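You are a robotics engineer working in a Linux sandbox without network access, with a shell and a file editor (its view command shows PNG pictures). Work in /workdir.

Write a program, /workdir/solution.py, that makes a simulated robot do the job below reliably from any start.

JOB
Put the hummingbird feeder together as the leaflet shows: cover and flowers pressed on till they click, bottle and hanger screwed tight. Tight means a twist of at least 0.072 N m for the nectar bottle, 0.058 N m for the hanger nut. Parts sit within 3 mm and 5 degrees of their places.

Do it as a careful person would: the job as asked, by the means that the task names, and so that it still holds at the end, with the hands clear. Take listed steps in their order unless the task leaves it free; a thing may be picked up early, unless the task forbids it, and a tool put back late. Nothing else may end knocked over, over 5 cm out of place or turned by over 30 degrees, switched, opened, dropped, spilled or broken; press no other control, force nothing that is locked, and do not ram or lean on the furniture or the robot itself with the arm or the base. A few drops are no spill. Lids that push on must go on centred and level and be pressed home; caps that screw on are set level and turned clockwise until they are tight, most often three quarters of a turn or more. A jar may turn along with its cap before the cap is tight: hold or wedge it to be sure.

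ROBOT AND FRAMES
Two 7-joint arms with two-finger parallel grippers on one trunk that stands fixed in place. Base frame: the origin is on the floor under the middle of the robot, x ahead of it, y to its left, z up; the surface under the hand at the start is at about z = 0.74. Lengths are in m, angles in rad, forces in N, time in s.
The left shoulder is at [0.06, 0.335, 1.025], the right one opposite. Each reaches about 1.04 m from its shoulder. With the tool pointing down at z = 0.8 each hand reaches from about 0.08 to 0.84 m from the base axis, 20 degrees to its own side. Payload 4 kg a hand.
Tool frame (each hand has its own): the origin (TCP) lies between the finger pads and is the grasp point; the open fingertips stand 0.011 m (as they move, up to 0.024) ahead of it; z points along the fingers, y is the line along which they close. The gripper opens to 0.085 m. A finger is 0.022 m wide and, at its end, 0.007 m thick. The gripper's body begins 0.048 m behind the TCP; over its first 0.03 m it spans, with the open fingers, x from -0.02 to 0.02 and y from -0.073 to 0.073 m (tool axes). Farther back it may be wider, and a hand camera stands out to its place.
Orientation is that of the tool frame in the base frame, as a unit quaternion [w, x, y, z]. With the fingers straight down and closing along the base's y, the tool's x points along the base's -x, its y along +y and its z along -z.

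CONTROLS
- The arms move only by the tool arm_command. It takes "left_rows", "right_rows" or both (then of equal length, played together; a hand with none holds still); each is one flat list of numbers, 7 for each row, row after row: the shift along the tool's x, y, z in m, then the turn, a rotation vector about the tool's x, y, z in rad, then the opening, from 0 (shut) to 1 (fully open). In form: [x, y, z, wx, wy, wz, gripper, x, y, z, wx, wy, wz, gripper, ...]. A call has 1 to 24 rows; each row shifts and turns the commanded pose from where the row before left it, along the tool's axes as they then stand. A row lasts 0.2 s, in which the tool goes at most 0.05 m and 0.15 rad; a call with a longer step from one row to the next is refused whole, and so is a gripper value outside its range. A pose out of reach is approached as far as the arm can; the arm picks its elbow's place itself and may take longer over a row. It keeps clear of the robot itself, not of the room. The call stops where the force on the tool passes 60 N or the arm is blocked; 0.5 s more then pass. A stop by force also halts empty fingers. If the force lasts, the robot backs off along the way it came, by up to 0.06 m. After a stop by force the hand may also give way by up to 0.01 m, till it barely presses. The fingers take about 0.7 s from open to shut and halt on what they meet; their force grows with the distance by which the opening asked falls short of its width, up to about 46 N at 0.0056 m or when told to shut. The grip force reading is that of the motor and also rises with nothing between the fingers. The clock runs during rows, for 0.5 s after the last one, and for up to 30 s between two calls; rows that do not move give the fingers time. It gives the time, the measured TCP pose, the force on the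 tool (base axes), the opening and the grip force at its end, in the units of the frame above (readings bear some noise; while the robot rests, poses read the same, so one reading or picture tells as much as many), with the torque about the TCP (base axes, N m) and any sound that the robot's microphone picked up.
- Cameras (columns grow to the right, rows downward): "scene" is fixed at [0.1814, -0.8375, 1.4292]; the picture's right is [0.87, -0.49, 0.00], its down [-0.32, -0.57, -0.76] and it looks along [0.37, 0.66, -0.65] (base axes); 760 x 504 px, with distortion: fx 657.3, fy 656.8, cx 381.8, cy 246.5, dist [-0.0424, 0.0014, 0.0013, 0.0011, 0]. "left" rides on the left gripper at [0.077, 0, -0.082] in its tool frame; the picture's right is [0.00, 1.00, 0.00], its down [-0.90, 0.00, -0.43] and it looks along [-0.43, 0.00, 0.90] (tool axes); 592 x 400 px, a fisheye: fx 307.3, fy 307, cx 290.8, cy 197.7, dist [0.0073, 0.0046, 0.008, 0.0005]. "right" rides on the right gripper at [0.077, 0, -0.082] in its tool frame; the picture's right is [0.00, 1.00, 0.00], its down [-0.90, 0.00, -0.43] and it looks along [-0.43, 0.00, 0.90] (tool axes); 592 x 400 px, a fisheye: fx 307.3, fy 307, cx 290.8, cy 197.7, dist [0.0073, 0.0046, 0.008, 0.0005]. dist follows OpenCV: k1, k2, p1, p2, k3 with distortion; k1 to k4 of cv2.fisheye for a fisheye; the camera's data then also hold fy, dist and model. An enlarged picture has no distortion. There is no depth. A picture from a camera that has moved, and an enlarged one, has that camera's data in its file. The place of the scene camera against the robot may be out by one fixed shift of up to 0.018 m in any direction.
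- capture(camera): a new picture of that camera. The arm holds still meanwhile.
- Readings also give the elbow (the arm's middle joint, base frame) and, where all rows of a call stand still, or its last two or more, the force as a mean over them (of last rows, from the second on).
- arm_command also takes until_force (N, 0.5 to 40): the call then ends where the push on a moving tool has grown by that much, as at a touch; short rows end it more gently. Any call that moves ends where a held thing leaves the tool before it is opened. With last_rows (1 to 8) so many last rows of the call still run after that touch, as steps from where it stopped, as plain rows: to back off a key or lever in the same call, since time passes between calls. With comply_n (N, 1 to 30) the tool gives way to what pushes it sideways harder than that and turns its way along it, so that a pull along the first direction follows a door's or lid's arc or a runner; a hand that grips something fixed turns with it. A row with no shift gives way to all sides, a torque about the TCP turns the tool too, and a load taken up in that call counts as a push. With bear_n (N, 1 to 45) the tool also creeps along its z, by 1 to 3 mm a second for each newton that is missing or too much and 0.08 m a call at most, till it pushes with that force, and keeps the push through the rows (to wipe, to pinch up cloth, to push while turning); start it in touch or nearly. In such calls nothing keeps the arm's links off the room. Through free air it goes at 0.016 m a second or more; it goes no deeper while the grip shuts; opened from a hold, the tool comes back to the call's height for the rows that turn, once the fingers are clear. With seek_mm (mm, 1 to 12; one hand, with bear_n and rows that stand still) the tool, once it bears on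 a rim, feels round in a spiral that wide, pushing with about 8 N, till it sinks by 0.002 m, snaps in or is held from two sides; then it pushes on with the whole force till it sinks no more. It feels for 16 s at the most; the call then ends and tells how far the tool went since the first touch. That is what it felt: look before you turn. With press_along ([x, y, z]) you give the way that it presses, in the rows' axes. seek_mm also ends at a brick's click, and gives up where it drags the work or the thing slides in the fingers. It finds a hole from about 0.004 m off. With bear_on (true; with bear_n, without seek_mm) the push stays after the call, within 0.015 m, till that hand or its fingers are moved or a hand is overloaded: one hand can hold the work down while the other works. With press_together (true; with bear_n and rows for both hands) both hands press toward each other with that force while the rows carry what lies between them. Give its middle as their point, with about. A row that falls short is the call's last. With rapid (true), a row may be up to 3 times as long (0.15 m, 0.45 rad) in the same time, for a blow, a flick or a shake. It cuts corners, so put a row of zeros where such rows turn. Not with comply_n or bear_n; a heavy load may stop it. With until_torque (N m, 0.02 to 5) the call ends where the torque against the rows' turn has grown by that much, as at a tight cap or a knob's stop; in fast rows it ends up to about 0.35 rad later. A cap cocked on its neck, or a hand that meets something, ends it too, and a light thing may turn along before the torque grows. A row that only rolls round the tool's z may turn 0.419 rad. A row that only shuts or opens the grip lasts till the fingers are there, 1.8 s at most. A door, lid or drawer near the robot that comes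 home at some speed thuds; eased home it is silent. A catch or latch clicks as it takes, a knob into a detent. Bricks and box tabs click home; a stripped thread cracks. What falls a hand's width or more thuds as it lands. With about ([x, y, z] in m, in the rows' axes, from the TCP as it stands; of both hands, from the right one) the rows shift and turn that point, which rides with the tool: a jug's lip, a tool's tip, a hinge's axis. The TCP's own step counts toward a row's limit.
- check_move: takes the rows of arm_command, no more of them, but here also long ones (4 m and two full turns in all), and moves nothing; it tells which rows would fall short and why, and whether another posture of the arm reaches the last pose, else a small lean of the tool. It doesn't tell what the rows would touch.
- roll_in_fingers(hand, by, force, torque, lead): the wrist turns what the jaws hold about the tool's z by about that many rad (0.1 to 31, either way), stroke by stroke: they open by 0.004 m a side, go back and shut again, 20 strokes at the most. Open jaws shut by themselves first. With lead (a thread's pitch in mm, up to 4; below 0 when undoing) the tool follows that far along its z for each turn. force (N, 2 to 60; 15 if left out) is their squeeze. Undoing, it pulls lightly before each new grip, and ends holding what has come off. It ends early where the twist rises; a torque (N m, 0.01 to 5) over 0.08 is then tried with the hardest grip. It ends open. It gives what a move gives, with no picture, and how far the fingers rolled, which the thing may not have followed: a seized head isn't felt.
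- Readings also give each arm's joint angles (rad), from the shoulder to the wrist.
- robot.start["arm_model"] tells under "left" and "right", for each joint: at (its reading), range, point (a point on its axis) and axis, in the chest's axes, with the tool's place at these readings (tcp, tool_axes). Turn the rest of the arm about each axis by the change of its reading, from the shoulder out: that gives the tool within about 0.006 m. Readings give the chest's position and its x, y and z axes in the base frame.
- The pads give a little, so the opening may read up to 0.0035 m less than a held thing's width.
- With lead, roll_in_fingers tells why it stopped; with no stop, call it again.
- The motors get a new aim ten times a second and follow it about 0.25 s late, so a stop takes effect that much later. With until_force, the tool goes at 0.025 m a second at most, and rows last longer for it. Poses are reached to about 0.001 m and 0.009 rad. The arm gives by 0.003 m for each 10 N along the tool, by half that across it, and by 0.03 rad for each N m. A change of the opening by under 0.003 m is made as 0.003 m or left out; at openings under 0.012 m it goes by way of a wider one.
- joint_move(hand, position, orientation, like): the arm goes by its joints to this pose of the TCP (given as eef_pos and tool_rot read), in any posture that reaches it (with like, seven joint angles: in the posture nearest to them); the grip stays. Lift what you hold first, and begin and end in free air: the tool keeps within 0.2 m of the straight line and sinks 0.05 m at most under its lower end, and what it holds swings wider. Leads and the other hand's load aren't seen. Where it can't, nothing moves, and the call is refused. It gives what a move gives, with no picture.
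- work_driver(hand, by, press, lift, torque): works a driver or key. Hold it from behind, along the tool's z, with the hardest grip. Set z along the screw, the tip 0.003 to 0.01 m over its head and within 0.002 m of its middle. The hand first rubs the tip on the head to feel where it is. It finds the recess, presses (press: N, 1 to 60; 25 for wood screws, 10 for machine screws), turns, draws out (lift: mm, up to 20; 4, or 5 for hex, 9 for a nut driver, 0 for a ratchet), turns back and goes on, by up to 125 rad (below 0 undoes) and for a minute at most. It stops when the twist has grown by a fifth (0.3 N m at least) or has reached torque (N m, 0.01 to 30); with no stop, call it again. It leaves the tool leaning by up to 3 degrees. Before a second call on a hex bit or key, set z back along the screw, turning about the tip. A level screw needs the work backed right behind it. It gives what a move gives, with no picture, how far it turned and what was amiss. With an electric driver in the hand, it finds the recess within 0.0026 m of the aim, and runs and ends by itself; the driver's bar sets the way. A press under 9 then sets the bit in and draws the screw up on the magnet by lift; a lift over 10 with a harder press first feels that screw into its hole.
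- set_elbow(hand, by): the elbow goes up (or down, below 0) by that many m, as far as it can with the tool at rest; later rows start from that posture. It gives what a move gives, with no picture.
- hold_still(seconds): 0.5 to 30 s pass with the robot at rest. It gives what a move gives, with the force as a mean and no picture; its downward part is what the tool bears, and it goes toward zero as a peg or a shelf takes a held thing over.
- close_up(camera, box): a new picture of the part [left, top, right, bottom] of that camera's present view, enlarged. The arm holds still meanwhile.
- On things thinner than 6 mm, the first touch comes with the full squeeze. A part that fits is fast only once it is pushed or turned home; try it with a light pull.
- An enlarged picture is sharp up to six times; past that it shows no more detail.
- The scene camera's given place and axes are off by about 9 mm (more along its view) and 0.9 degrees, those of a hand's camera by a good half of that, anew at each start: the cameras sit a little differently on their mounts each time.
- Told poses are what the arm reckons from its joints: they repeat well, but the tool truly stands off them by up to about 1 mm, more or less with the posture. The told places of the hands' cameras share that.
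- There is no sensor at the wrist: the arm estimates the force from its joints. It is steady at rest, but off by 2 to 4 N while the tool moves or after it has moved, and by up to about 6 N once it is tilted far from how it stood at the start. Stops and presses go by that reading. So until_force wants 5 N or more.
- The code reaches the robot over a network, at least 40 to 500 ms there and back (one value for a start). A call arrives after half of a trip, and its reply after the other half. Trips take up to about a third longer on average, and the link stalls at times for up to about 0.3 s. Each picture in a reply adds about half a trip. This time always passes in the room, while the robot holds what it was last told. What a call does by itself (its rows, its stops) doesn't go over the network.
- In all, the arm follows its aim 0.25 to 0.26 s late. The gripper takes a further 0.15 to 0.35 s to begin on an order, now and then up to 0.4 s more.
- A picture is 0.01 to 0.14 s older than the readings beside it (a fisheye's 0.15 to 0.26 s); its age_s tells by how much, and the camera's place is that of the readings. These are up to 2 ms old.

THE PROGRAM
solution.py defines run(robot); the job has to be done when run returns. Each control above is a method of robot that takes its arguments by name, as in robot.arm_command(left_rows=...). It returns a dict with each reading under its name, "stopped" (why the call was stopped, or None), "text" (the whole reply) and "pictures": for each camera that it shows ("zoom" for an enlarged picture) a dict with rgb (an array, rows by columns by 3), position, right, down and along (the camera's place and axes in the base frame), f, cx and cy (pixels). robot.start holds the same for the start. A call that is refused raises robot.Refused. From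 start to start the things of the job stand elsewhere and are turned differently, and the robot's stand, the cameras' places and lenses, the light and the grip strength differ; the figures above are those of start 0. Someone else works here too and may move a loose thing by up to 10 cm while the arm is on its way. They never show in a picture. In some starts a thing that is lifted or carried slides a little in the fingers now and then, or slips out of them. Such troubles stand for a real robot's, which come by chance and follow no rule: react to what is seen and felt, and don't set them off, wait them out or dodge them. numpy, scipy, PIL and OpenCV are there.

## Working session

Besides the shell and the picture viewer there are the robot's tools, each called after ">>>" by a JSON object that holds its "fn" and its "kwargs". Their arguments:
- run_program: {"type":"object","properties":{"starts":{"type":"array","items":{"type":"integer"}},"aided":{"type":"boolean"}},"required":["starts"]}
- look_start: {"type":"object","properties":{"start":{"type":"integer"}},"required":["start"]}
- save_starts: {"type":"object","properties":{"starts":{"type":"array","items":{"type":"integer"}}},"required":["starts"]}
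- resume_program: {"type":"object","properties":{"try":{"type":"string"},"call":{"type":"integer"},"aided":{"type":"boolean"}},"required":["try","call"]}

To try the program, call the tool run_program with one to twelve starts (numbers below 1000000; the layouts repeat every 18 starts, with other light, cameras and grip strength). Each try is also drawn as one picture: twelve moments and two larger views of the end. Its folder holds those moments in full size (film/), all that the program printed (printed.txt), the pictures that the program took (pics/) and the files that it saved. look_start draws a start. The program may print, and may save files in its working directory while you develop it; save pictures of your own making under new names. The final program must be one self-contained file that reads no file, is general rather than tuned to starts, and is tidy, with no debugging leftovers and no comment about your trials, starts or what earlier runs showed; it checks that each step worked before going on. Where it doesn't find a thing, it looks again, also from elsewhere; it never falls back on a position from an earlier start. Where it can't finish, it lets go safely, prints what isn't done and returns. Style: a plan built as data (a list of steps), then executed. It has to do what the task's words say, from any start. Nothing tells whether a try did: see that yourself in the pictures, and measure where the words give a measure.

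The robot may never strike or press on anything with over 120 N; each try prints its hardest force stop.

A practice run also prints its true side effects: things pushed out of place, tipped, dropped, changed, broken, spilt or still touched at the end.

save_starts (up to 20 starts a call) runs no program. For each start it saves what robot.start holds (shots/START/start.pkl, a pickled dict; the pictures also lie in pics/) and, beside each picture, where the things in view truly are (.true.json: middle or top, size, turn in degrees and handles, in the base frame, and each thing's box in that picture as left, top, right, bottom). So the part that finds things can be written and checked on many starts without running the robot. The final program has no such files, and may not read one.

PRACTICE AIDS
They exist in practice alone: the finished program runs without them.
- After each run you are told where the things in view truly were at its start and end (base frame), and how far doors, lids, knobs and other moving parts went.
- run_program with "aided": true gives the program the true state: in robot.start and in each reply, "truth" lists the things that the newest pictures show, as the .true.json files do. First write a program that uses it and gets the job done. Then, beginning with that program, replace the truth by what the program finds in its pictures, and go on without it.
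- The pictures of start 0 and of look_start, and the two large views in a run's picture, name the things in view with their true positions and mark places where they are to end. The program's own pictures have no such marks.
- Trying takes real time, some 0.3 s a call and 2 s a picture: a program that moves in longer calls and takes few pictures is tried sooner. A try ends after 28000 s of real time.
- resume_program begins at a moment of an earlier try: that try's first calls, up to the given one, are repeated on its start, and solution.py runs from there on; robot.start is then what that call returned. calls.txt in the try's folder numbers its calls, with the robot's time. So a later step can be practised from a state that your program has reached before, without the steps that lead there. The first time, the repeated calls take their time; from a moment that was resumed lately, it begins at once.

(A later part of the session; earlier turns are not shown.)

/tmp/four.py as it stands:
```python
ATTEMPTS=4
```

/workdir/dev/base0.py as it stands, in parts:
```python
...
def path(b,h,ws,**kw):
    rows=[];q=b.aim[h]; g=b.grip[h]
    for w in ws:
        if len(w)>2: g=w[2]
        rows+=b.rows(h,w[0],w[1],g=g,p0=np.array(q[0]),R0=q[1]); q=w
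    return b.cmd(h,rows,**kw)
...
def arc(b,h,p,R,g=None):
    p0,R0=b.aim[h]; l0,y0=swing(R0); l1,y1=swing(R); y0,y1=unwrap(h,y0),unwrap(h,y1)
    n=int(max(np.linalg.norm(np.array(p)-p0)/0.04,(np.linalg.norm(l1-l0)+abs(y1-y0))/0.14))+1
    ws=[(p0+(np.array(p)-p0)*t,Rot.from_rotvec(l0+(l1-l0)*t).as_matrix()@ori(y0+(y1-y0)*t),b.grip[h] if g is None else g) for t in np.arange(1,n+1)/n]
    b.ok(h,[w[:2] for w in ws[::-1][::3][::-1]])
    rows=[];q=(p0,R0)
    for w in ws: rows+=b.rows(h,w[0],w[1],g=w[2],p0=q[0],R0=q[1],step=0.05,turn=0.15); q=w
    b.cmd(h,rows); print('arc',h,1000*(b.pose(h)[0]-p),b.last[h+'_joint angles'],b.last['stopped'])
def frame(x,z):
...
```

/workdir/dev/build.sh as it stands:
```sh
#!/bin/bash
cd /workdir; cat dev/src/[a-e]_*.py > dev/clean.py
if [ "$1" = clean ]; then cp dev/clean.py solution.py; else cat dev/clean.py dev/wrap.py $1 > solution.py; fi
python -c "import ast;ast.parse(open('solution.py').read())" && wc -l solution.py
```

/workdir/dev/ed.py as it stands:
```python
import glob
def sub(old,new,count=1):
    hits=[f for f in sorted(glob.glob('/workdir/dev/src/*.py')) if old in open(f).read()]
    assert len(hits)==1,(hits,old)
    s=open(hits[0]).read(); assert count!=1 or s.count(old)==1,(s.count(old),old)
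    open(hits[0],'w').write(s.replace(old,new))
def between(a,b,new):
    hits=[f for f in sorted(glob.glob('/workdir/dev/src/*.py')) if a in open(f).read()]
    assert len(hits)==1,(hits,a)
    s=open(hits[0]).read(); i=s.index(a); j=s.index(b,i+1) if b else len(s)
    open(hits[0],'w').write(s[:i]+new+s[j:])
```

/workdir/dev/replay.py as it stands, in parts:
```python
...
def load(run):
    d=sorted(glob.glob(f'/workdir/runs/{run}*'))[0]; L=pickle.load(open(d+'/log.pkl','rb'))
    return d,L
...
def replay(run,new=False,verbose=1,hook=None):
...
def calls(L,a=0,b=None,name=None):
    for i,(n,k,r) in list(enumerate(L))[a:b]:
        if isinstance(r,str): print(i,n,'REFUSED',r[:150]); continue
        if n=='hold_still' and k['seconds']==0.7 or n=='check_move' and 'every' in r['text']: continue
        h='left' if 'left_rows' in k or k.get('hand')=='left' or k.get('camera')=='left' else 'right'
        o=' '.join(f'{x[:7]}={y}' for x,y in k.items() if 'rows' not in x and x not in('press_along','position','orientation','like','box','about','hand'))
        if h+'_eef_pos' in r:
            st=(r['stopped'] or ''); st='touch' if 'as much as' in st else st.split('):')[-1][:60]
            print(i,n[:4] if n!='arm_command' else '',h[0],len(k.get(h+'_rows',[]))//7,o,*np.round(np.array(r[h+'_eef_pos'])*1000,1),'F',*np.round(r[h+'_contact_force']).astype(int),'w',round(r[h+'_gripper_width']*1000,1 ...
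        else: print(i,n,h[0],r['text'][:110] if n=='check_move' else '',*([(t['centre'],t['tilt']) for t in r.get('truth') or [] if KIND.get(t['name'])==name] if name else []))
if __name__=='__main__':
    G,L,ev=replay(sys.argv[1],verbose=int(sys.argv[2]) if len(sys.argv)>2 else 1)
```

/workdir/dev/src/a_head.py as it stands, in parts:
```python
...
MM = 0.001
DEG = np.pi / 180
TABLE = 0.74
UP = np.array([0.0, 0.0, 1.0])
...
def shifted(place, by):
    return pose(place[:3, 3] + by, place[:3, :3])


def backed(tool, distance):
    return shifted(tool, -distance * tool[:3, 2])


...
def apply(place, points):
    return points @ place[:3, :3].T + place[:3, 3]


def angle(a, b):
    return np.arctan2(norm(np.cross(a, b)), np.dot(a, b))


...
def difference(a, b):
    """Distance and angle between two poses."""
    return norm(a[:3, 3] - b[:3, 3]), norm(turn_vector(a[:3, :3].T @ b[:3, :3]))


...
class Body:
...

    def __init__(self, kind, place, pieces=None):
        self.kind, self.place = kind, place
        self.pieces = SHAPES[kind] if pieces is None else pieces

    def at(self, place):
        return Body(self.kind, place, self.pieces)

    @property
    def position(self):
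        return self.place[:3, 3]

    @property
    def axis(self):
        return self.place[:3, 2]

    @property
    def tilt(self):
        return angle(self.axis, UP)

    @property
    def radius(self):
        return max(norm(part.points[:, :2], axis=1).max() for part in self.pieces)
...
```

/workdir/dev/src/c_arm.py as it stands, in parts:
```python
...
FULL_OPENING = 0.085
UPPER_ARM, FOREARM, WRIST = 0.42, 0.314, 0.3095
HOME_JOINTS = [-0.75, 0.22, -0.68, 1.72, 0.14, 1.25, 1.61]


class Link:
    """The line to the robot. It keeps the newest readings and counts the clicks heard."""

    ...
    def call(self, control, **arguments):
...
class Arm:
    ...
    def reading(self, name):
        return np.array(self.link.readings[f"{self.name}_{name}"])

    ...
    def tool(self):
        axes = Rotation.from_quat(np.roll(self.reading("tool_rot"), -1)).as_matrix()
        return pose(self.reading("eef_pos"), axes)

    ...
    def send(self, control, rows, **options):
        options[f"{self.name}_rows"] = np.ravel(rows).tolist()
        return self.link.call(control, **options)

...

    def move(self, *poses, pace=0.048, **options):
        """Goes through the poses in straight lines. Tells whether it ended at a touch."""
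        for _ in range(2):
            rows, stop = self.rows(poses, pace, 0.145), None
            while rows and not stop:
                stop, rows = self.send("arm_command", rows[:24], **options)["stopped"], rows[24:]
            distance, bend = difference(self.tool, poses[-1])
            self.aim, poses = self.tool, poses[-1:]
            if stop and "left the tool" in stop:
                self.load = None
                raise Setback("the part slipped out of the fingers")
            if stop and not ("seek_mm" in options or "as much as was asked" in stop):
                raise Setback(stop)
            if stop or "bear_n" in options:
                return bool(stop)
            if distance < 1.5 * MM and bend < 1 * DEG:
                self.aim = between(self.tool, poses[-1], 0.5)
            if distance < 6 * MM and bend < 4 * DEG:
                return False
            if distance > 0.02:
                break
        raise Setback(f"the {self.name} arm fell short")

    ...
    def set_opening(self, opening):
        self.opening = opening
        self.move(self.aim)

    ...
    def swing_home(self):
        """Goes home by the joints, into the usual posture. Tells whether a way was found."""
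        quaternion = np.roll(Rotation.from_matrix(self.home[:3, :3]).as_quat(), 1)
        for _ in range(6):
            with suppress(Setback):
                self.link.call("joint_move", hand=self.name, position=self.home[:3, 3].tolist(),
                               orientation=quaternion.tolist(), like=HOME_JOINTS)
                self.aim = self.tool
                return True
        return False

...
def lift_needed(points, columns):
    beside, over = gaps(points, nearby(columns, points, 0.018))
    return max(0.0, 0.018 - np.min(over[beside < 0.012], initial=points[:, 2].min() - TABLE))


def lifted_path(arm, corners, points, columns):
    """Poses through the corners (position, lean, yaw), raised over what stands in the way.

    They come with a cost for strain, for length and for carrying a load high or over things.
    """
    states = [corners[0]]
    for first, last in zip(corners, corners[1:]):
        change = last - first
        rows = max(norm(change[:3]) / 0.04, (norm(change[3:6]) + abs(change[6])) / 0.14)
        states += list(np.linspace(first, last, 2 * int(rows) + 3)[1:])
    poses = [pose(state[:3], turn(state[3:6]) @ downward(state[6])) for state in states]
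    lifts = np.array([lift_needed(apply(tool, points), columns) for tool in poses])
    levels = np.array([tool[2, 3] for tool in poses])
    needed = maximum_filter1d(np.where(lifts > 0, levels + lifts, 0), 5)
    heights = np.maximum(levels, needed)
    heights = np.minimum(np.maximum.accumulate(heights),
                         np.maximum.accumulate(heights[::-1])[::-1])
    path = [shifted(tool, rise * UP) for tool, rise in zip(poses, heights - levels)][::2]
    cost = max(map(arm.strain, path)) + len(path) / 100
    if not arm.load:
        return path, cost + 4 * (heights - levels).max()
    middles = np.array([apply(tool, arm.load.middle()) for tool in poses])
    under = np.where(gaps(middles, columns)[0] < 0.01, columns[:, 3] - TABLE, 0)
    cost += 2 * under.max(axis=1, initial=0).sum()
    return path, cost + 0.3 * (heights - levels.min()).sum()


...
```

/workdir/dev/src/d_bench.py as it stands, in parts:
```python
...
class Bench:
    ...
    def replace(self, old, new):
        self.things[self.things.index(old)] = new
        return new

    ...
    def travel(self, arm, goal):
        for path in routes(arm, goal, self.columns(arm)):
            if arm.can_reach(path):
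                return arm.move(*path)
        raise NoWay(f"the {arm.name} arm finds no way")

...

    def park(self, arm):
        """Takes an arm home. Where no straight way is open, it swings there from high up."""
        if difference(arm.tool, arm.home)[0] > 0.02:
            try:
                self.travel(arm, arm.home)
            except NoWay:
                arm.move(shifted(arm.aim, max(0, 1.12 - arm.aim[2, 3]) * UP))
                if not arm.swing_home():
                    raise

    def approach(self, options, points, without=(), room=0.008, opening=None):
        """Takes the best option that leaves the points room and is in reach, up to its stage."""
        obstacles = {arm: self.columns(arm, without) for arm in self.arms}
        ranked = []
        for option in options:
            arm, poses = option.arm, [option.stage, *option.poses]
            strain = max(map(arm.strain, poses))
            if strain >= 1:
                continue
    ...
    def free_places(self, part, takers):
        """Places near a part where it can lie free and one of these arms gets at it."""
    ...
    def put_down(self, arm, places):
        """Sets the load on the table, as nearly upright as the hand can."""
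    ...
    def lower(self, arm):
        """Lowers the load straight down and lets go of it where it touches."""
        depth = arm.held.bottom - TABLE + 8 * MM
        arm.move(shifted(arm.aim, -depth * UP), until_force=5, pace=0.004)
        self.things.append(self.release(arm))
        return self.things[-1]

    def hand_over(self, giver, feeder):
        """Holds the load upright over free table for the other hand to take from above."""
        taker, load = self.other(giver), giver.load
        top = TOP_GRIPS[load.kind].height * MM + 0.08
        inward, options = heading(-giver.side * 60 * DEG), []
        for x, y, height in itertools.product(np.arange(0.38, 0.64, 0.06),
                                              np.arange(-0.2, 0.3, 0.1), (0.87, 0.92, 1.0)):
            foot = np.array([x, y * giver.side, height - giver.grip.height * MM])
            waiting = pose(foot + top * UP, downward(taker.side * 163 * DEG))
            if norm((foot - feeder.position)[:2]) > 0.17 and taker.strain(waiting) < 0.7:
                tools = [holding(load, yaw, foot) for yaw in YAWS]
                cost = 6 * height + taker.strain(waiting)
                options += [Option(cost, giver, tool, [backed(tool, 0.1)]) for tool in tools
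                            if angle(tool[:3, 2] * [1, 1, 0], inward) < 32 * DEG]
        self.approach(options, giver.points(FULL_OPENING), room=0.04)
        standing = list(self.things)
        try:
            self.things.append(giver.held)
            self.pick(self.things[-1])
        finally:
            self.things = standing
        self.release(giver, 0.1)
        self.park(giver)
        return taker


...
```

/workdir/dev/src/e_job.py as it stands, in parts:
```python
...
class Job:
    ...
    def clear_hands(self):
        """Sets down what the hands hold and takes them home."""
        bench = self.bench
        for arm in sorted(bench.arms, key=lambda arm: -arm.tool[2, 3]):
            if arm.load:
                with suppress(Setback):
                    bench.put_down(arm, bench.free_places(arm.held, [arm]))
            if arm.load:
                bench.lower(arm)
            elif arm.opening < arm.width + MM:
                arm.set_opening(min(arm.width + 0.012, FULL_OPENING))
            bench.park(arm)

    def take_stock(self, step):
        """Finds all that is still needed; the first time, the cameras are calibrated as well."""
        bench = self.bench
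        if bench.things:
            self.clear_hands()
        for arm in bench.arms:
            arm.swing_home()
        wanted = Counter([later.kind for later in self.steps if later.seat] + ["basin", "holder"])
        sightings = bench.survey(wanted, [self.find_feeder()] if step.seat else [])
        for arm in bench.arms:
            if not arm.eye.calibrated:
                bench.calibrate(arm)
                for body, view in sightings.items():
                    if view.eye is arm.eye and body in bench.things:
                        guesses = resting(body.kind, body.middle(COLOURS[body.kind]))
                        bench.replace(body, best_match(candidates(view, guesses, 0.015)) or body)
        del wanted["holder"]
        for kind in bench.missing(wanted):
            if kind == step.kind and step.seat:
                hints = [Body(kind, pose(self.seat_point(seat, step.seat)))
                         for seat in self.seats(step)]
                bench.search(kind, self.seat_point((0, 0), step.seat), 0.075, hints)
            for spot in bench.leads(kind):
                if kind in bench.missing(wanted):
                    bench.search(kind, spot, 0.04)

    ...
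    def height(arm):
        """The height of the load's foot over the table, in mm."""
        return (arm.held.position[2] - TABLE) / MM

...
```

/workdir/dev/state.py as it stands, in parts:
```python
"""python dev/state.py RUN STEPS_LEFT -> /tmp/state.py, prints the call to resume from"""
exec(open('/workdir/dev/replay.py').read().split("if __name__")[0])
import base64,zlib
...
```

```bash
cd /workdir; cat > /tmp/l.py <<'EOF'
exec(open('/workdir/dev/replay.py').read().split("if __name__")[0])
d,L=load(sys.argv[1]); a,b=int(sys.argv[2]),int(sys.argv[3])
for i in range(a,min(b,len(L))):
    n,k,r=L[i]
    if isinstance(r,str): print(i,n,'REFUSED',r[:200]); continue
    h='left' if 'left_rows' in k or k.get('hand')=='left' else 'right'
    if n=='check_move': print(i,n,h,len(k[h+'_rows'])//7,r['text'][:int(sys.argv[4]) if len(sys.argv)>4 else 110].replace('\n',' ')); continue
    if n in('arm_command','joint_move'):
        print(i,n,h,len(k.get(h+'_rows',[]))//7,np.round(r[h+'_eef_pos'],3),np.round(r[h+'_joint angles'],2),'w%.3f'%r[h+'_gripper_width'],r['stopped'] or '')
    else: print(i,n)
EOF
python /tmp/l.py 049_start502 625 672
```

```text
625 check_move right 9 right hand would fall short: row 4, 5, 6, 7, 8, 9 (row 4: joint 6, 7 at its end (1 is at the shoulder); short 
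626 check_move right 9 right hand would fall short: row 2, 3, 4, 5, 6, 7 (row 2: joint 6, 7 at its end (1 is at the shoulder); short 
627 check_move right 7 right hand would fall short: row 2, 3, 4, 5, 6, 7 (row 2: joint 6, 7 at its end (1 is at the shoulder); short 
628 arm_command right 3 [ 0.383 -0.251  1.004] [-0.48  1.25 -2.23  1.87 -2.13 -2.05  3.06] w0.047 
629 arm_command right 1 [ 0.383 -0.251  1.004] [-0.48  1.25 -2.23  1.87 -2.13 -2.05  3.06] w0.059 
630 check_move right 7 right hand would fall short: row 2, 3, 4, 5, 6, 7 (row 2: joint 6, 7 at its end (1 is at the shoulder); short 
631 check_move right 9 right hand would fall short: row 4, 5, 6, 7, 8, 9 (row 4: joint 6, 7 at its end (1 is at the shoulder); short 
632 check_move right 9 right hand would fall short: row 2, 3, 4, 5, 6, 7 (row 2: joint 6, 7 at its end (1 is at the shoulder); short 
633 check_move right 7 right hand would fall short: row 2, 3, 4, 5, 6, 7 (row 2: joint 6, 7 at its end (1 is at the shoulder); short 
634 arm_command right 3 [ 0.381 -0.251  1.013] [-0.48  1.23 -2.24  1.86 -2.14 -2.06  3.06] w0.059 
635 arm_command right 1 [ 0.381 -0.251  1.013] [-0.48  1.23 -2.24  1.86 -2.14 -2.06  3.06] w0.071 
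636 check_move right 7 right hand would fall short: row 2, 3, 4, 5, 6, 7 (row 2: joint 6, 7 at its end (1 is at the shoulder); short 
637 check_move right 9 right hand would fall short: row 4, 5, 6, 7, 8, 9 (row 4: joint 6, 7 at its end (1 is at the shoulder); short 
638 check_move right 9 right hand would fall short: row 2, 3, 4, 5, 6, 7 (row 2: joint 6, 7 at its end (1 is at the shoulder); short 
639 check_move right 13 right hand would fall short: row 3, 4, 6, 7, 8, 9, 10, 11, 12, 13 (row 3: joint 6, 7 at its end (1 is at the s
640 arm_command right 3 [ 0.381 -0.249  1.019] [-0.48  1.21 -2.24  1.85 -2.15 -2.06  3.05] w0.071 
641 arm_command right 1 [ 0.381 -0.249  1.018] [-0.48  1.21 -2.24  1.85 -2.15 -2.06  3.05] w0.083 
642 check_move right 7 right hand would fall short: row 2, 3, 4, 5, 6, 7 (row 2: joint 6, 7 at its end (1 is at the shoulder); short 
643 check_move right 9 right hand would fall short: row 4, 5, 6, 7, 8, 9 (row 4: joint 6, 7 at its end (1 is at the shoulder); short 
644 check_move right 9 right hand would fall short: row 2, 3, 4, 5, 6, 7 (row 2: joint 6, 7 at its end (1 is at the shoulder); short 
645 check_move right 13 right hand would fall short: row 3, 4, 6, 7, 8, 9, 10, 11, 12, 13 (row 3: joint 6, 7 at its end (1 is at the s
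646 arm_command right 3 [ 0.38  -0.249  1.024] [-0.48  1.2  -2.25  1.84 -2.16 -2.06  3.05] w0.083 
647 arm_command right 1 [ 0.379 -0.249  1.024] [-0.48  1.2  -2.25  1.84 -2.16 -2.06  3.05] w0.085 
648 check_move right 7 right hand would fall short: row 2, 3, 4, 5, 6, 7 (row 2: joint 6, 7 at its end (1 is at the shoulder); short 
649 check_move right 9 right hand would fall short: row 4, 5, 6, 7, 8, 9 (row 4: joint 6, 7 at its end (1 is at the shoulder); short 
650 check_move right 9 right hand would fall short: row 2, 3, 4, 5, 6, 7 (row 2: joint 6, 7 at its end (1 is at the shoulder); short 
651 check_move right 13 right hand would fall short: row 3, 4, 6, 7, 8, 9, 10, 11, 12, 13 (row 3: joint 6, 7 at its end (1 is at the s
652 arm_command right 3 [ 0.378 -0.249  1.028] [-0.48  1.19 -2.25  1.83 -2.17 -2.06  3.06] w0.085 
653 arm_command right 1 [ 0.378 -0.249  1.028] [-0.48  1.19 -2.25  1.83 -2.17 -2.06  3.06] w0.085 
654 check_move right 7 right hand would fall short: row 2, 3, 4, 5, 6, 7 (row 2: joint 6, 7 at its end (1 is at the shoulder); short 
655 check_move right 9 right hand would fall short: row 4, 5, 6, 7, 8, 9 (row 4: joint 6, 7 at its end (1 is at the shoulder); short 
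656 check_move right 9 right hand would fall short: row 2, 3, 4, 5, 6, 7 (row 2: joint 6, 7 at its end (1 is at the shoulder); short 
657 check_move right 13 right hand would fall short: row 3, 4, 6, 7, 8, 9, 10, 11, 12, 13 (row 3: joint 6, 7 at its end (1 is at the s
658 arm_command right 2 [ 0.377 -0.249  1.033] [-0.49  1.17 -2.25  1.82 -2.18 -2.05  3.06] w0.085 
659 arm_command right 1 [ 0.377 -0.249  1.033] [-0.49  1.17 -2.25  1.82 -2.18 -2.05  3.06] w0.085 
660 check_move right 7 right hand would fall short: row 2, 3, 4, 5, 6, 7 (row 2: joint 6, 7 at its end (1 is at the shoulder); short 
661 check_move right 9 right hand would fall short: row 4, 5, 6, 7, 8, 9 (row 4: joint 6, 7 at its end (1 is at the shoulder); short 
662 check_move right 9 right hand would fall short: row 2, 3, 4, 5, 6, 7 (row 2: joint 6, 7 at its end (1 is at the shoulder); short 
663 check_move right 13 right hand would fall short: row 3, 4, 6, 7, 8, 9, 10, 11, 12, 13 (row 3: joint 6, 7 at its end (1 is at the s
664 arm_command right 2 [ 0.376 -0.247  1.038] [-0.48  1.16 -2.25  1.81 -2.19 -2.05  3.06] w0.085 
665 arm_command right 1 [ 0.377 -0.247  1.038] [-0.48  1.16 -2.25  1.81 -2.19 -2.05  3.06] w0.085 
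666 check_move right 7 right hand would fall short: row 2, 3, 4, 5, 6, 7 (row 2: joint 6, 7 at its end (1 is at the shoulder); short 
667 check_move right 9 right hand would fall short: row 4, 5, 6, 7, 8, 9 (row 4: joint 6, 7 at its end (1 is at the shoulder); short 
668 check_move right 9 right hand would fall short: row 2, 3, 4, 5, 6, 7 (row 2: joint 6, 7 at its end (1 is at the shoulder); short 
669 check_move right 13 right hand would fall short: row 3, 4, 6, 7, 8, 9, 10, 11, 12, 13 (row 3: joint 6, 7 at its end (1 is at the s
670 arm_command right 2 [ 0.375 -0.247  1.043] [-0.49  1.15 -2.26  1.8  -2.19 -2.05  3.06] w0.085 
```

View /workdir/runs/049_start502/film.png

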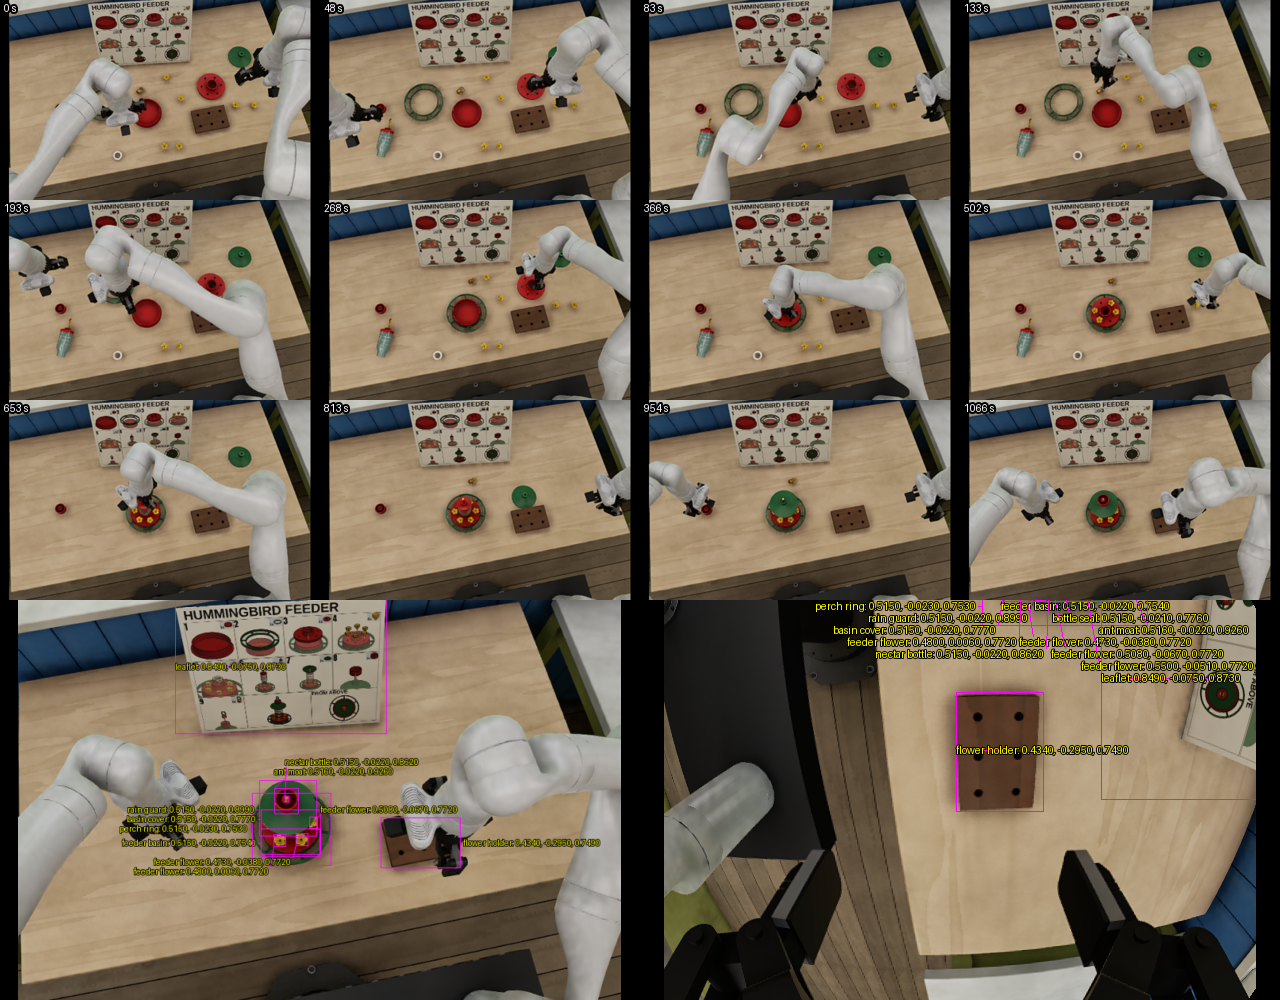

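```bash
cd /workdir; python /tmp/l.py 049_start502 592 626 200; python - <<'EOF'
exec(open('/workdir/dev/replay.py').read().split("if __name__")[0])
d,L=load('049_start502')
for h in('left','right'):
  print([ (np.round(j['range'],2).tolist()) for j in (L[0][2]['arm_model'][h]['joints'] if 'joints' in L[0][2]['arm_model'][h] else [])])
print(L[0][2]['arm_model']['right'])
EOF
```

```text
592 arm_command left 8 [ 0.515 -0.023  0.941] [ 0.42  0.78 -0.54  1.14  0.41  1.32  1.17] w0.043 stopped in row 8 (left hand): the force on the tool changed by as much as was asked; the commanded pose now lies on the row's line, as far along as the tool got
593 arm_command left 1 [ 0.515 -0.023  0.941] [ 0.42  0.78 -0.54  1.14  0.41  1.32  1.17] w0.058 
594 arm_command left 2 [ 0.514 -0.024  0.991] [ 0.43  0.74 -0.55  1.04  0.39  1.45  1.19] w0.058 
595 hold_still
596 close_up
597 check_move left 7 every row is in reach
598 arm_command left 14 [0.38  0.46  1.062] [-0.63  0.11 -0.27  1.7   0.03  1.34  1.92] w0.058 
599 check_move right 14 every row is in reach
600 arm_command right 24 [ 0.663 -0.09   0.826] [ 0.15  1.03 -0.18  0.95 -0.2   1.18 -1.46] w0.035 
601 hold_still
602 close_up
603 check_move right 4 every row is in reach
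604 arm_command right 2 [ 0.664 -0.09   0.827] [ 0.16  1.02 -0.17  0.97 -0.19  1.16 -1.48] w0.035 
605 arm_command right 2 [ 0.657 -0.072  0.769] [ 0.18  1.09 -0.17  1.01 -0.2   1.05 -1.47] w0.035 
606 arm_command right 1 [ 0.657 -0.072  0.77 ] [ 0.18  1.09 -0.17  1.01 -0.2   1.05 -1.47] w0.021 
607 check_move right 13 every row is in reach
608 arm_command right 24 [ 0.657 -0.072  0.819] [ 0.11  1.19 -0.22  2.08  0.3  -1.43 -0.02] w0.021 
609 arm_command right 16 [0.487 0.191 0.871] [ 0.87  1.25 -0.41  1.92 -0.45 -1.75  0.34] w0.021 
610 check_move left 11 every row is in reach
611 arm_command left 9 [0.502 0.199 0.97 ] [ 0.05  0.46 -0.35  1.55  0.18  1.17  0.61] w0.038 
612 hold_still
613 close_up
614 check_move left 4 every row is in reach
615 arm_command left 2 [0.505 0.2   0.971] [ 0.05  0.48 -0.36  1.52  0.18  1.2   0.65] w0.038 
616 arm_command left 2 [0.503 0.2   0.911] [ 0.04  0.55 -0.37  1.63  0.22  1.03  0.61] w0.038 
617 arm_command left 1 [0.503 0.2   0.911] [ 0.04  0.55 -0.37  1.63  0.22  1.03  0.61] w0.005 
618 arm_command right 1 [0.487 0.191 0.871] [ 0.87  1.25 -0.41  1.91 -0.45 -1.75  0.34] w0.035 
619 arm_command right 3 [0.4   0.142 0.871] [ 1.06  1.25 -0.36  2.15 -0.67 -1.97  0.12] w0.035 
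620 check_move right 13 every row is in reach
621 arm_command right 24 [0.396 0.028 0.907] [ 0.15  1.18 -1.62  1.55 -1.96 -1.62  2.99] w0.035 
622 arm_command right 13 [ 0.384 -0.252  0.994] [-0.48  1.27 -2.22  1.89 -2.12 -2.05  3.06] w0.035 
623 arm_command right 1 [ 0.384 -0.252  0.994] [-0.48  1.27 -2.22  1.89 -2.12 -2.05  3.06] w0.047 
624 check_move right 7 right hand would fall short: row 2, 3, 4, 5, 6, 7 (row 2: joint 6, 7 at its end (1 is at the shoulder); short by 0.031 m and 0.0 rad; another posture of the arm reaches the last pose)
625 check_move right 9 right hand would fall short: row 4, 5, 6, 7, 8, 9 (row 4: joint 6, 7 at its end (1 is at the shoulder); short by 0.032 m and 0.0 rad; another posture of the arm reaches the last pose)
[]
[]
{'at': [0.60703, 0.33982, 1.06151, 1.505, -0.29601, 1.47079, -2.68152], 'range': [[-3.05433, 3.05433], [-2.19911, 2.19911], [-3.05433, 3.05433], [0.03491, 2.53073], [-3.05433, 3.05433], [-2.04204, 2.04204], [-3.05433, 3.05433]], 'point': [[0.06, -0.33, -0.1284], [0.0631, -0.3344, 0.0], [0.1243, -0.2997, 0.1984], [0.1844, -0.2541, 0.3948], [0.3728, -0.3406, 0.3721], [0.4674, -0.3872, 0.3615], [0.4673, -0.3871, 0.194]], 'axis': [[0.0, 0.0, 1.0], [-0.5705, 0.8213, 0.0], [-0.2737, -0.1901, -0.9428], [0.3979, 0.87, -0.291], [-0.8917, 0.4414, 0.1002], [0.4435, 0.8963, -0.0008], [0.0008, 0.0005, 1.0]], 'slides': [False, False, False, False, False, False, False], 'tcp': [0.4672, -0.3872, 0.052], 'tool_axes': [[-1.0, -0.0005, 0.0008], [-0.0005, 1.0, -0.0005], [-0.0008, -0.0005, -1.0]]}
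```

```bash
cd /workdir; python - <<'EOF'
exec(open('/workdir/dev/replay.py').read().split("if __name__")[0])
d,L=load('049_start505')
for i,(n,k,r) in enumerate(L):
    if isinstance(r,dict) and r.get('stopped') and 'blocked' in r['stopped']: print(i, r['text'][:900])
EOF
```

```text
646 time_s: 883.9
left_eef_pos: [0.5019, -0.1192, 0.813]
left_tool_rot: [-0.487, -0.508, 0.517, -0.488]
left_contact_force: [-4.2, 0.5, -3.2]
left_wrist_torque: [-0.13, 0.1, 0.46]
left_gripper_width: 0.0209
left_finger_force: 36.0
left_joint angles: [-0.4, 2.122, -1.588, 1.62, 0.787, 0.384, 1.346]
left_elbow: [0.3891, 0.4818, 0.81]
right_eef_pos: [0.38, -0.4598, 1.0592]
right_tool_rot: [0.001, 0.705, 0.709, 0.001]
right_contact_force: [-0.3, 0.1, 0.9]
right_wrist_torque: [-0.34, -0.02, 0.2]
right_gripper_width: 0.0851
right_finger_force: 0.0
right_joint angles: [-1.065, 0.152, -0.775, 1.7, 0.108, 1.332, 1.847]
right_elbow: [0.0819, -0.385, 1.441]
left joints allow a turn about the tool's z of: [1.745, -6.109]
the left upper arm leant on something, up to 42 N
chest position: [-0.0003, 0.0001, 1.0245]
chest axes: [[1.0, 0.0001, 0.0001], [-0.0001, 1.0, -0.0001], [-0.0001, 0.0001, 1.0]]
hardest 
```

```bash
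cd /workdir; python /tmp/l.py 049_start505 628 662 100;  python - <<'EOF'
exec(open('/workdir/dev/replay.py').read().split("if __name__")[0])
d,L=load('049_start505')
for i in range(636,652):
    r=L[i][2]
    if 'left_elbow' in r: print(i,r['left_elbow'],r['left_tool_rot'])
print(L[646][2]['text'][880:1400])
EOF
```

```text
628 close_up
629 close_up
630 check_move right 6 every row is in reach
631 arm_command right 6 [ 0.459 -0.3    1.06 ] [-0.7   0.42 -1.13  1.54  0.39  1.43  2.59] w0.085 
632 hold_still
633 capture
634 close_up
635 check_move right 12 every row is in reach
636 arm_command right 12 [ 0.38  -0.46   1.059] [-1.07  0.15 -0.78  1.7   0.1   1.33  1.85] w0.085 
637 check_move left 9 every row is in reach
638 arm_command left 14 [ 0.488 -0.132  0.825] [ 0.81  1.09 -0.46  0.9   0.72  1.41  0.98] w0.036 
639 hold_still
640 close_up
641 check_move left 4 every row is in reach
642 arm_command left 2 [ 0.488 -0.136  0.826] [ 0.81  1.09 -0.46  0.9   0.72  1.4   0.99] w0.036 
643 arm_command left 2 [ 0.501 -0.122  0.77 ] [ 0.77  1.15 -0.47  0.97  0.77  1.29  0.95] w0.036 
644 arm_command left 1 [ 0.501 -0.122  0.77 ] [ 0.77  1.15 -0.47  0.97  0.77  1.29  0.95] w0.021 
645 check_move left 14 every row is in reach
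646 arm_command left 24 [ 0.502 -0.119  0.813] [-0.4   2.12 -1.59  1.62  0.79  0.38  1.35] w0.021 stopped in row 23 (left hand): the arm was blocked (upper arm on something outside); the commanded pose is now the measured one
647 arm_command right 1 [ 0.38  -0.46   1.059] [-1.06  0.15 -0.78  1.7   0.11  1.33  1.85] w0.085 
648 check_move left 12 every row is in reach
649 arm_command left 19 [0.584 0.115 0.794] [ 0.23  0.99 -0.66  1.4   0.98  1.16  0.9 ] w0.021 
650 arm_command left 8 [0.583 0.116 0.77 ] [ 0.24  1.02 -0.63  1.41  1.    1.12  0.88] w0.021 stopped in row 8 (left hand): the force on the tool changed by as much as was asked; the commanded pose now lies on the row's line, as far along as the tool got
651 arm_command left 1 [0.583 0.116 0.77 ] [ 0.24  1.02 -0.63  1.41  1.    1.12  0.88] w0.035 
652 arm_command left 2 [0.575 0.102 0.816] [ 0.25  0.96 -0.66  1.38  0.94  1.2   0.91] w0.035 
653 arm_command left 1 [0.575 0.102 0.816] [ 0.25  0.96 -0.66  1.38  0.94  1.2   0.91] w0.047 
654 check_move left 13 every row is in reach
655 arm_command left 13 [0.379 0.46  1.06 ] [-1.23  0.19 -0.99  1.7   0.16  1.34  1.79] w0.047 
656 joint_move left 0 [0.38 0.46 1.06] [-1.    0.14 -0.69  1.7   0.09  1.33  1.86] w0.047 
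657 joint_move right 0 [ 0.38 -0.46  1.06] [-1.    0.14 -0.69  1.7   0.09  1.33  1.86] w0.085 
658 check_move right 13 every row is in reach
659 arm_command right 13 [ 0.574 -0.058  1.054] [ 0.18  0.81 -0.87  0.82  0.59  1.7   2.1 ] w0.085 
660 hold_still
661 close_up
636 [0.176, 0.4331, 1.4161] [0.003, -0.044, 0.999, -0.001]
638 [0.321, 0.065, 1.221] [0.148, -0.43, 0.888, 0.075]
639 [0.321, 0.0661, 1.2231] [0.148, -0.428, 0.889, 0.073]
642 [0.321, 0.0649, 1.2222] [0.147, -0.425, 0.89, 0.07]
643 [0.3389, 0.0679, 1.1989] [0.148, -0.425, 0.89, 0.069]
644 [0.3389, 0.0679, 1.1989] [0.148, -0.425, 0.89, 0.069]
646 [0.3891, 0.4818, 0.81] [-0.487, -0.508, 0.517, -0.488]
647 [0.388, 0.4811, 0.8079] [-0.486, -0.506, 0.517, -0.49]
649 [0.4021, 0.2582, 1.259] [0.144, -0.493, 0.854, 0.08]
650 [0.4089, 0.253, 1.247] [0.144, -0.493, 0.854, 0.08]
651 [0.4089, 0.253, 1.247] [0.144, -0.493, 0.854, 0.08]
0001, 1.0]]
hardest press of base, trunk or arm so far: 37 N
stops so far: 1
stopped in row 23 (left hand): the arm was blocked (upper arm on something outside); the commanded pose is now the measured one
```

```bash
cd /workdir; cat > /tmp/el.py <<'EOF'
exec(open('/workdir/dev/replay.py').read().split("if __name__")[0])
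import os
for d in sorted(glob.glob('/workdir/runs/0[34]*')):
    if not os.path.exists(d+'/log.pkl') or d[-12:] < '': continue
    if int(os.path.basename(d)[:3])<38: continue
    L=pickle.load(open(d+'/log.pkl','rb'))
    low=[];fl=[];lean=[]
    for i,(n,k,r) in enumerate(L):
        if isinstance(r,dict) and 'left_elbow' in r:
            for h in('left','right'):
                low.append((round(r[h+'_elbow'][2],2),i,h[0]))
                if r[h+'_joint angles'][5]<0: fl.append((h[0],i))
            if 'leant' in r['text']: lean.append(i)
    runs=[]
    for h,i in fl:
        if runs and runs[-1][0]==h and i-runs[-1][2]<6: runs[-1][2]=i
        else: runs.append([h,i,i])
    print(os.path.basename(d),len(L),min(low),runs,lean)
EOF
python /tmp/el.py
```

```text
038_start15 550 (0.78, 468, 'l') [] []
038_start16 578 (0.88, 327, 'l') [['r', 494, 505]] []
039_start108 680 (0.82, 598, 'l') [] []
039_start109 495 (0.86, 419, 'l') [] []
039_start110 507 (0.81, 435, 'l') [['l', 425, 434]] []
039_start111 497 (0.86, 416, 'l') [] []
039_start112 2191 (0.89, 825, 'l') [] []
039_start113 621 (0.84, 540, 'l') [] []
042_start112 552 (1.23, 423, 'r') [] []
042_start213 514 (0.91, 316, 'l') [['l', 427, 443]] []
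042_start214 525 (1.2, 110, 'r') [] []
042_start219 544 (0.82, 462, 'l') [] []
042_start233 499 (0.85, 427, 'r') [['l', 300, 311]] []
043_start112 501 (0.86, 306, 'r') [] []
043_start214 569 (0.86, 367, 'l') [['r', 485, 496]] []
043_start223 860 (1.19, 72, 'r') [] []
043_start237 505 (0.86, 421, 'l') [] []
044_start223 432 (0.83, 349, 'l') [] []
045_start300 543 (0.88, 462, 'l') [['l', 298, 424]] []
045_start301 639 (0.82, 557, 'l') [] []
045_start302 494 (0.81, 414, 'l') [['l', 289, 298]] []
045_start303 500 (0.92, 299, 'l') [['l', 415, 431]] []
045_start304 692 (0.9, 322, 'l') [] []
045_start305 620 (1.08, 307, 'l') [['l', 307, 317], ['l', 536, 619]] []
045_start306 486 (0.82, 404, 'l') [] []
045_start307 495 (0.85, 422, 'l') [] []
046_start304 238 (1.14, 119, 'l') [['l', 112, 114], ['r', 151, 167]] []
047_start304 172 (1.11, 37, 'l') [['r', 95, 106]] []
048_start223 473 (0.84, 399, 'l') [] []
049_start500 505 (0.81, 423, 'l') [['l', 287, 296]] []
049_start501 507 (0.91, 306, 'l') [['l', 420, 436]] []
049_start502 671 (0.86, 409, 'l') [['r', 608, 670]] []
049_start503 502 (0.85, 422, 'r') [['l', 306, 316]] []
049_start504 505 (0.82, 423, 'l') [] []
049_start505 774 (0.81, 646, 'l') [] [646, 647, 649]
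```

```bash
cd /workdir; cat > /tmp/el2.py <<'EOF'
exec(open('/workdir/dev/replay.py').read().split("if __name__")[0])
import os
from scipy.spatial.transform import Rotation as R
out=[]
for d in sorted(glob.glob('/workdir/runs/0[34]*')):
    if not os.path.exists(d+'/log.pkl') or int(os.path.basename(d)[:3])<42: continue
    L=pickle.load(open(d+'/log.pkl','rb'))
    for i,(n,k,r) in enumerate(L):
        if n=='arm_command' and isinstance(r,dict):
            h='left' if 'left_rows' in k else 'right'
            z=R.from_quat(np.roll(r[h+'_tool_rot'],-1)).as_matrix()
            if z[2,2]>-0.35 and len(k[h+'_rows'])>21:
                s=1 if h=='left' else -1
                out.append((os.path.basename(d)[2:],i,h[0],np.round(r[h+'_eef_pos']*np.array([1,s,1]),2),int(np.degrees(np.arctan2(s*z[1,2],z[0,2]))),int(np.degrees(np.arcsin(z[2,2]))),'cam up' if z[2,0]>0 else 'cam DOWN',np.round(r[h+'_elbow']*np.array([1,s,1]),2),np.round(r[h+'_joint angles'][4:],1),round(r[h+'_gripper_width']*1e3)))
np.set_printoptions(precision=2)
for o in sorted(out,key=lambda o:(o[-1]>40,o[7][2])): print(*o)
EOF
python /tmp/el2.py
```

```text
9_start505 646 l [ 0.5  -0.12  0.81] -90 -2 cam up [0.39 0.48 0.81] [0.8 0.4 1.3] 21
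2_start219 462 l [0.38 0.02 0.87] -90 0 cam up [0.28 0.62 0.82] [0.9 0.3 1.1] 21
5_start301 557 l [0.38 0.02 0.87] -89 0 cam up [0.28 0.62 0.82] [1.  0.3 1.1] 21
5_start306 404 l [0.38 0.02 0.87] -89 0 cam up [0.28 0.62 0.82] [1.  0.3 1.1] 21
9_start504 423 l [0.38 0.02 0.87] -90 0 cam up [0.29 0.62 0.82] [0.9 0.3 1.2] 21
4_start223 349 l [0.38 0.02 0.87] -89 0 cam up [0.29 0.62 0.83] [0.9 0.3 1.2] 21
5_start302 413 l [0.39 0.02 0.86] -89 -3 cam up [0.3  0.62 0.83] [1.1 0.3 1. ] 21
9_start500 422 l [0.39 0.01 0.86] -89 -3 cam up [0.3  0.62 0.83] [1.1 0.4 1. ] 21
8_start223 391 l [0.38 0.02 0.87] -90 0 cam up [0.3  0.63 0.85] [0.7 0.3 1.4] 20
9_start505 691 l [0.44 0.02 0.87] -90 0 cam up [0.32 0.62 0.85] [0.5 0.4 1.5] 21
2_start233 417 r [ 0.62 -0.08  0.87] -89 0 cam up [0.42 0.47 0.86] [0.5 0.7 1.6] 21
3_start237 421 l [0.38 0.02 0.87] -90 0 cam up [0.3  0.63 0.86] [0.6 0.2 1.5] 21
9_start503 422 r [ 0.62 -0.08  0.87] -89 0 cam up [0.42 0.47 0.86] [0.5 0.7 1.5] 21
5_start300 462 l [0.44 0.02 0.87] -89 0 cam up [0.33 0.62 0.88] [0.3 0.3 1.7] 20
5_start307 412 l [0.47 0.01 0.84] -89 -6 cam up [0.34 0.61 0.88] [0.6 0.4 1.6] 21
3_start112 420 l [0.38 0.02 0.87] -90 0 cam up [0.32 0.64 0.89] [0.1 0.2 2. ] 21
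5_start304 639 l [0.56 0.29 0.8 ] 45 0 cam up [ 0.08 -0.07  0.91] [ 0.4  0.4 -0.8] 20
9_start505 590 l [0.47 0.01 0.84] -88 -7 cam up [0.36 0.61 0.93] [0.1 0.3 2. ] 21
5_start304 637 l [0.56 0.29 0.81] 45 -10 cam up [ 0.1  -0.09  0.98] [ 0.3  0.2 -0.9] 20
5_start305 536 l [ 0.59 -0.06  0.79] -61 -18 cam up [0.46 0.44 1.09] [ 0.6 -0.6  0. ] 21
5_start305 537 l [0.55 0.02 0.87] -60 0 cam up [0.44 0.5  1.09] [ 1.1 -1.   0.6] 21
7_start304 96 r [ 0.48 -0.19  0.87] -30 0 cam up [ 0.09 -0.07  1.16] [-0.8 -1.3 -0.3] 21
9_start502 609 r [ 0.49 -0.19  0.87] -29 0 cam up [0.32 0.03 1.16] [-0.4 -1.7  0.3] 21
2_start213 428 l [ 0.6  -0.19  0.99] -30 23 cam up [0.31 0.02 1.17] [-0.3 -1.7  0.1] 21
5_start303 416 l [ 0.61 -0.19  0.99] -29 23 cam up [0.31 0.02 1.17] [-0.3 -1.7  0.1] 21
6_start304 152 r [ 0.48 -0.19  0.87] -30 0 cam up [ 0.13 -0.06  1.17] [-0.7 -1.4 -0.2] 21
9_start501 421 l [ 0.61 -0.19  0.99] -30 24 cam up [0.31 0.02 1.17] [-0.3 -1.7  0.1] 21
9_start502 608 r [0.66 0.07 0.82] -31 -10 cam up [0.45 0.29 1.18] [ 0.3 -1.4 -0. ] 21
3_start214 485 r [ 0.56 -0.16  0.87] -31 -10 cam up [0.26 0.03 1.23] [-0.4 -1.2 -0.2] 21
7_start304 95 r [ 0.52 -0.16  0.87] -32 -13 cam up [ 0.17 -0.01  1.24] [-0.4 -1.1 -0.6] 21
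6_start304 151 r [ 0.52 -0.16  0.87] -32 -12 cam up [ 0.19 -0.    1.25] [-0.5 -1.2 -0.5] 21
2_start213 427 l [ 0.63 -0.05  0.98] -29 -2 cam up [0.33 0.16 1.3 ] [-0.1 -1.3 -0.3] 21
2_start213 443 l [ 0.53 -0.15  1.12] -30 23 cam up [0.23 0.06 1.3 ] [-0.4 -1.7  0.1] 35
5_start303 431 l [ 0.53 -0.15  1.12] -30 23 cam up [0.26 0.08 1.3 ] [-0.4 -1.8  0.2] 35
9_start501 420 l [ 0.63 -0.05  0.98] -29 -2 cam up [0.33 0.16 1.3 ] [-0.1 -1.3 -0.3] 21
9_start501 436 l [ 0.53 -0.15  1.12] -30 24 cam up [0.22 0.05 1.3 ] [-0.5 -1.7  0. ] 35
5_start303 415 l [ 0.63 -0.05  0.99] -29 -2 cam up [0.32 0.16 1.31] [-0.1 -1.3 -0.2] 21
6_start304 167 r [ 0.4  -0.14  1.12] -30 0 cam up [0.05 0.14 1.4 ] [-0.9 -1.1  0.2] 35
2_start219 343 l [0.38 0.01 0.87] -89 0 cam up [0.3  0.62 0.84] [0.7 0.2 1.3] 55
3_start112 306 r [0.38 0.01 0.87] -89 0 cam up [0.31 0.62 0.86] [0.5 0.2 1.6] 55
3_start214 367 l [0.38 0.11 0.87] -89 0 cam up [0.22 0.68 0.86] [0.5 0.5 1.5] 56
9_start502 409 l [0.38 0.11 0.87] -89 0 cam up [0.21 0.69 0.86] [0.5 0.5 1.5] 56
9_start500 287 l [ 0.38 -0.09  0.87] -90 0 cam up [0.4  0.53 0.87] [ 0.8 -0.   1.2] 56
4_start223 234 l [0.38 0.01 0.87] -89 0 cam up [0.32 0.63 0.88] [0.2 0.2 1.8] 56
5_start301 431 l [0.38 0.01 0.87] -90 0 cam up [0.32 0.63 0.88] [0.3 0.2 1.8] 56
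5_start302 289 l [ 0.38 -0.09  0.87] -89 0 cam up [0.4  0.53 0.88] [ 0.9 -0.1  1.1] 56
5_start306 290 l [0.38 0.01 0.87] -90 0 cam up [0.32 0.63 0.88] [0.1 0.2 1.9] 56
9_start504 294 l [0.38 0.01 0.87] -90 0 cam up [0.32 0.63 0.88] [0.1 0.2 1.9] 56
5_start304 322 l [0.38 0.11 0.87] -89 0 cam up [0.23 0.69 0.9 ] [0.2 0.5 1.8] 56
8_start223 236 l [0.38 0.01 0.87] -90 0 cam up [0.33 0.63 0.9 ] [-0.2  0.2  2.2] 56
2_start213 316 l [0.38 0.01 0.87] -90 0 cam up [0.34 0.63 0.91] [-0.3  0.2  2.4] 56
9_start501 306 l [0.38 0.01 0.87] -89 0 cam up [0.33 0.63 0.91] [-0.4  0.2  2.4] 56
5_start303 299 l [0.38 0.01 0.87] -89 0 cam up [0.34 0.62 0.92] [-0.5  0.2  2.6] 55
5_start300 299 l [0.44 0.01 0.87] -75 0 cam up [0.38 0.6  0.99] [ 1.3 -0.6  0.7] 55
9_start503 306 l [ 0.62 -0.09  0.87] -59 0 cam up [0.47 0.43 1.05] [ 0.9 -0.8  0.6] 56
2_start233 300 l [ 0.6  -0.09  0.84] -60 -2 cam up [0.47 0.42 1.06] [ 0.9 -0.9  0.5] 56
5_start305 307 l [ 0.62 -0.09  0.87] -59 0 cam up [0.47 0.4  1.08] [ 0.9 -0.9  0.5] 56
3_start237 305 l [0.4  0.06 0.83] -89 -10 cam up [0.39 0.57 1.13] [-1.2  0.7  2.9] 55
```

```bash
cd /workdir; cat > /tmp/e2.py <<'EOF'
exec(open('/workdir/dev/ed.py').read())
sub('''HOME_JOINTS = [-0.75, 0.22, -0.68, 1.72, 0.14, 1.25, 1.61]
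''','''HOME_JOINTS = [-0.75, 0.22, -0.68, 1.72, 0.14, 1.25, 1.61]

# When the hand lies level, the elbow sinks to about the wrist's height. Both keep off the table.
LOWEST_WRIST, LOWEST_ELBOW = 0.92, 0.87
''')
sub('''        for _ in range(2):
            rows, stop = self.rows(poses, pace, 0.145), None
            while rows and not stop:
                stop, rows = self.send("arm_command", rows[:24], **options)["stopped"], rows[24:]
            distance''','''        level = any(angle(tool[:3, 2], -UP) > 60 * DEG for tool in (self.aim, *poses))
        for _ in range(2):
            stop = self.play(self.rows(poses, pace, 0.145), 6 if level else 24, options)
            distance''')
sub('''    def move(self, *poses, pace=0.048, **options):
''','''    def play(self, rows, batch, options):
        """Sends the rows in batches and minds the elbow. Tells why they stopped, if they did."""
        for first in range(0, len(rows), batch):
            stop = self.send("arm_command", rows[first:first + batch], **options)["stopped"]
            if stop:
                return stop
            if self.reading("elbow")[2] < LOWEST_ELBOW:
                self.link.call("set_elbow", hand=self.name, by=0.08)
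        return None

    def move(self, *poses, pace=0.048, **options):
''')
sub('''    lifts = np.array([lift_needed(apply(tool, points), columns) for tool in poses])
''','''    lifts = np.array([max(lift_needed(apply(tool, points), columns),
                          LOWEST_WRIST - backed(tool, WRIST)[2, 3]) for tool in poses])
''')
sub('''                                              np.arange(-0.2, 0.3, 0.1), (0.87, 0.92, 1.0)):
''','''                                              np.arange(-0.2, 0.3, 0.1), (0.93, 0.97, 1.01)):
''')
between('''    def park(self, arm):''','''    def approach(self''','''    def park(self, arm):
        """Takes an arm home. Where no straight way is open, it swings there from high up."""
        if difference(arm.tool, arm.home)[0] > 0.02:
            try:
                self.travel(arm, arm.home)
            except Setback:
                with suppress(Setback):
                    arm.move(shifted(arm.aim, max(0, 1.12 - arm.aim[2, 3]) * UP))
                if arm.tool[2, 3] < TABLE + 0.12 or not arm.swing_home():
                    raise
            if arm.is_flipped:
                arm.swing_home()

''')
sub('''    @property
    def held(self):''','''    @property
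    def is_flipped(self):
        """Whether the wrist has swung through straight and is bent the other way."""
        return self.reading("joint angles")[5] < 0

    @property
    def held(self):''')
between('''        for arm in sorted(bench.arms, key=lambda arm: -arm.tool[2, 3]):''','''    def take_stock''','''        arms = sorted(bench.arms, key=lambda arm: -arm.tool[2, 3])
        for arm in arms:
            if not arm.load and arm.opening < arm.width + MM:
                arm.set_opening(min(arm.width + 0.012, FULL_OPENING))
        for arm in arms:
            if arm.load:
                with suppress(Setback):
                    bench.put_down(arm, bench.free_places(arm.held, [arm]))
            if arm.load:
                bench.lower(arm)
        for arm in arms:
            bench.park(arm)

''')
EOF
python /tmp/e2.py; dev/build.sh;  awk 'length>100{print FILENAME":"FNR": "length}' dev/src/*.py; python dev/state.py 049_start502 1 | tail -1; cat /tmp/four.py >> /tmp/state.py; echo >> /tmp/state.py; dev/build.sh /tmp/state.py
```

```text
1988 solution.py
resume at call 595 (now 596)
2000 solution.py
```

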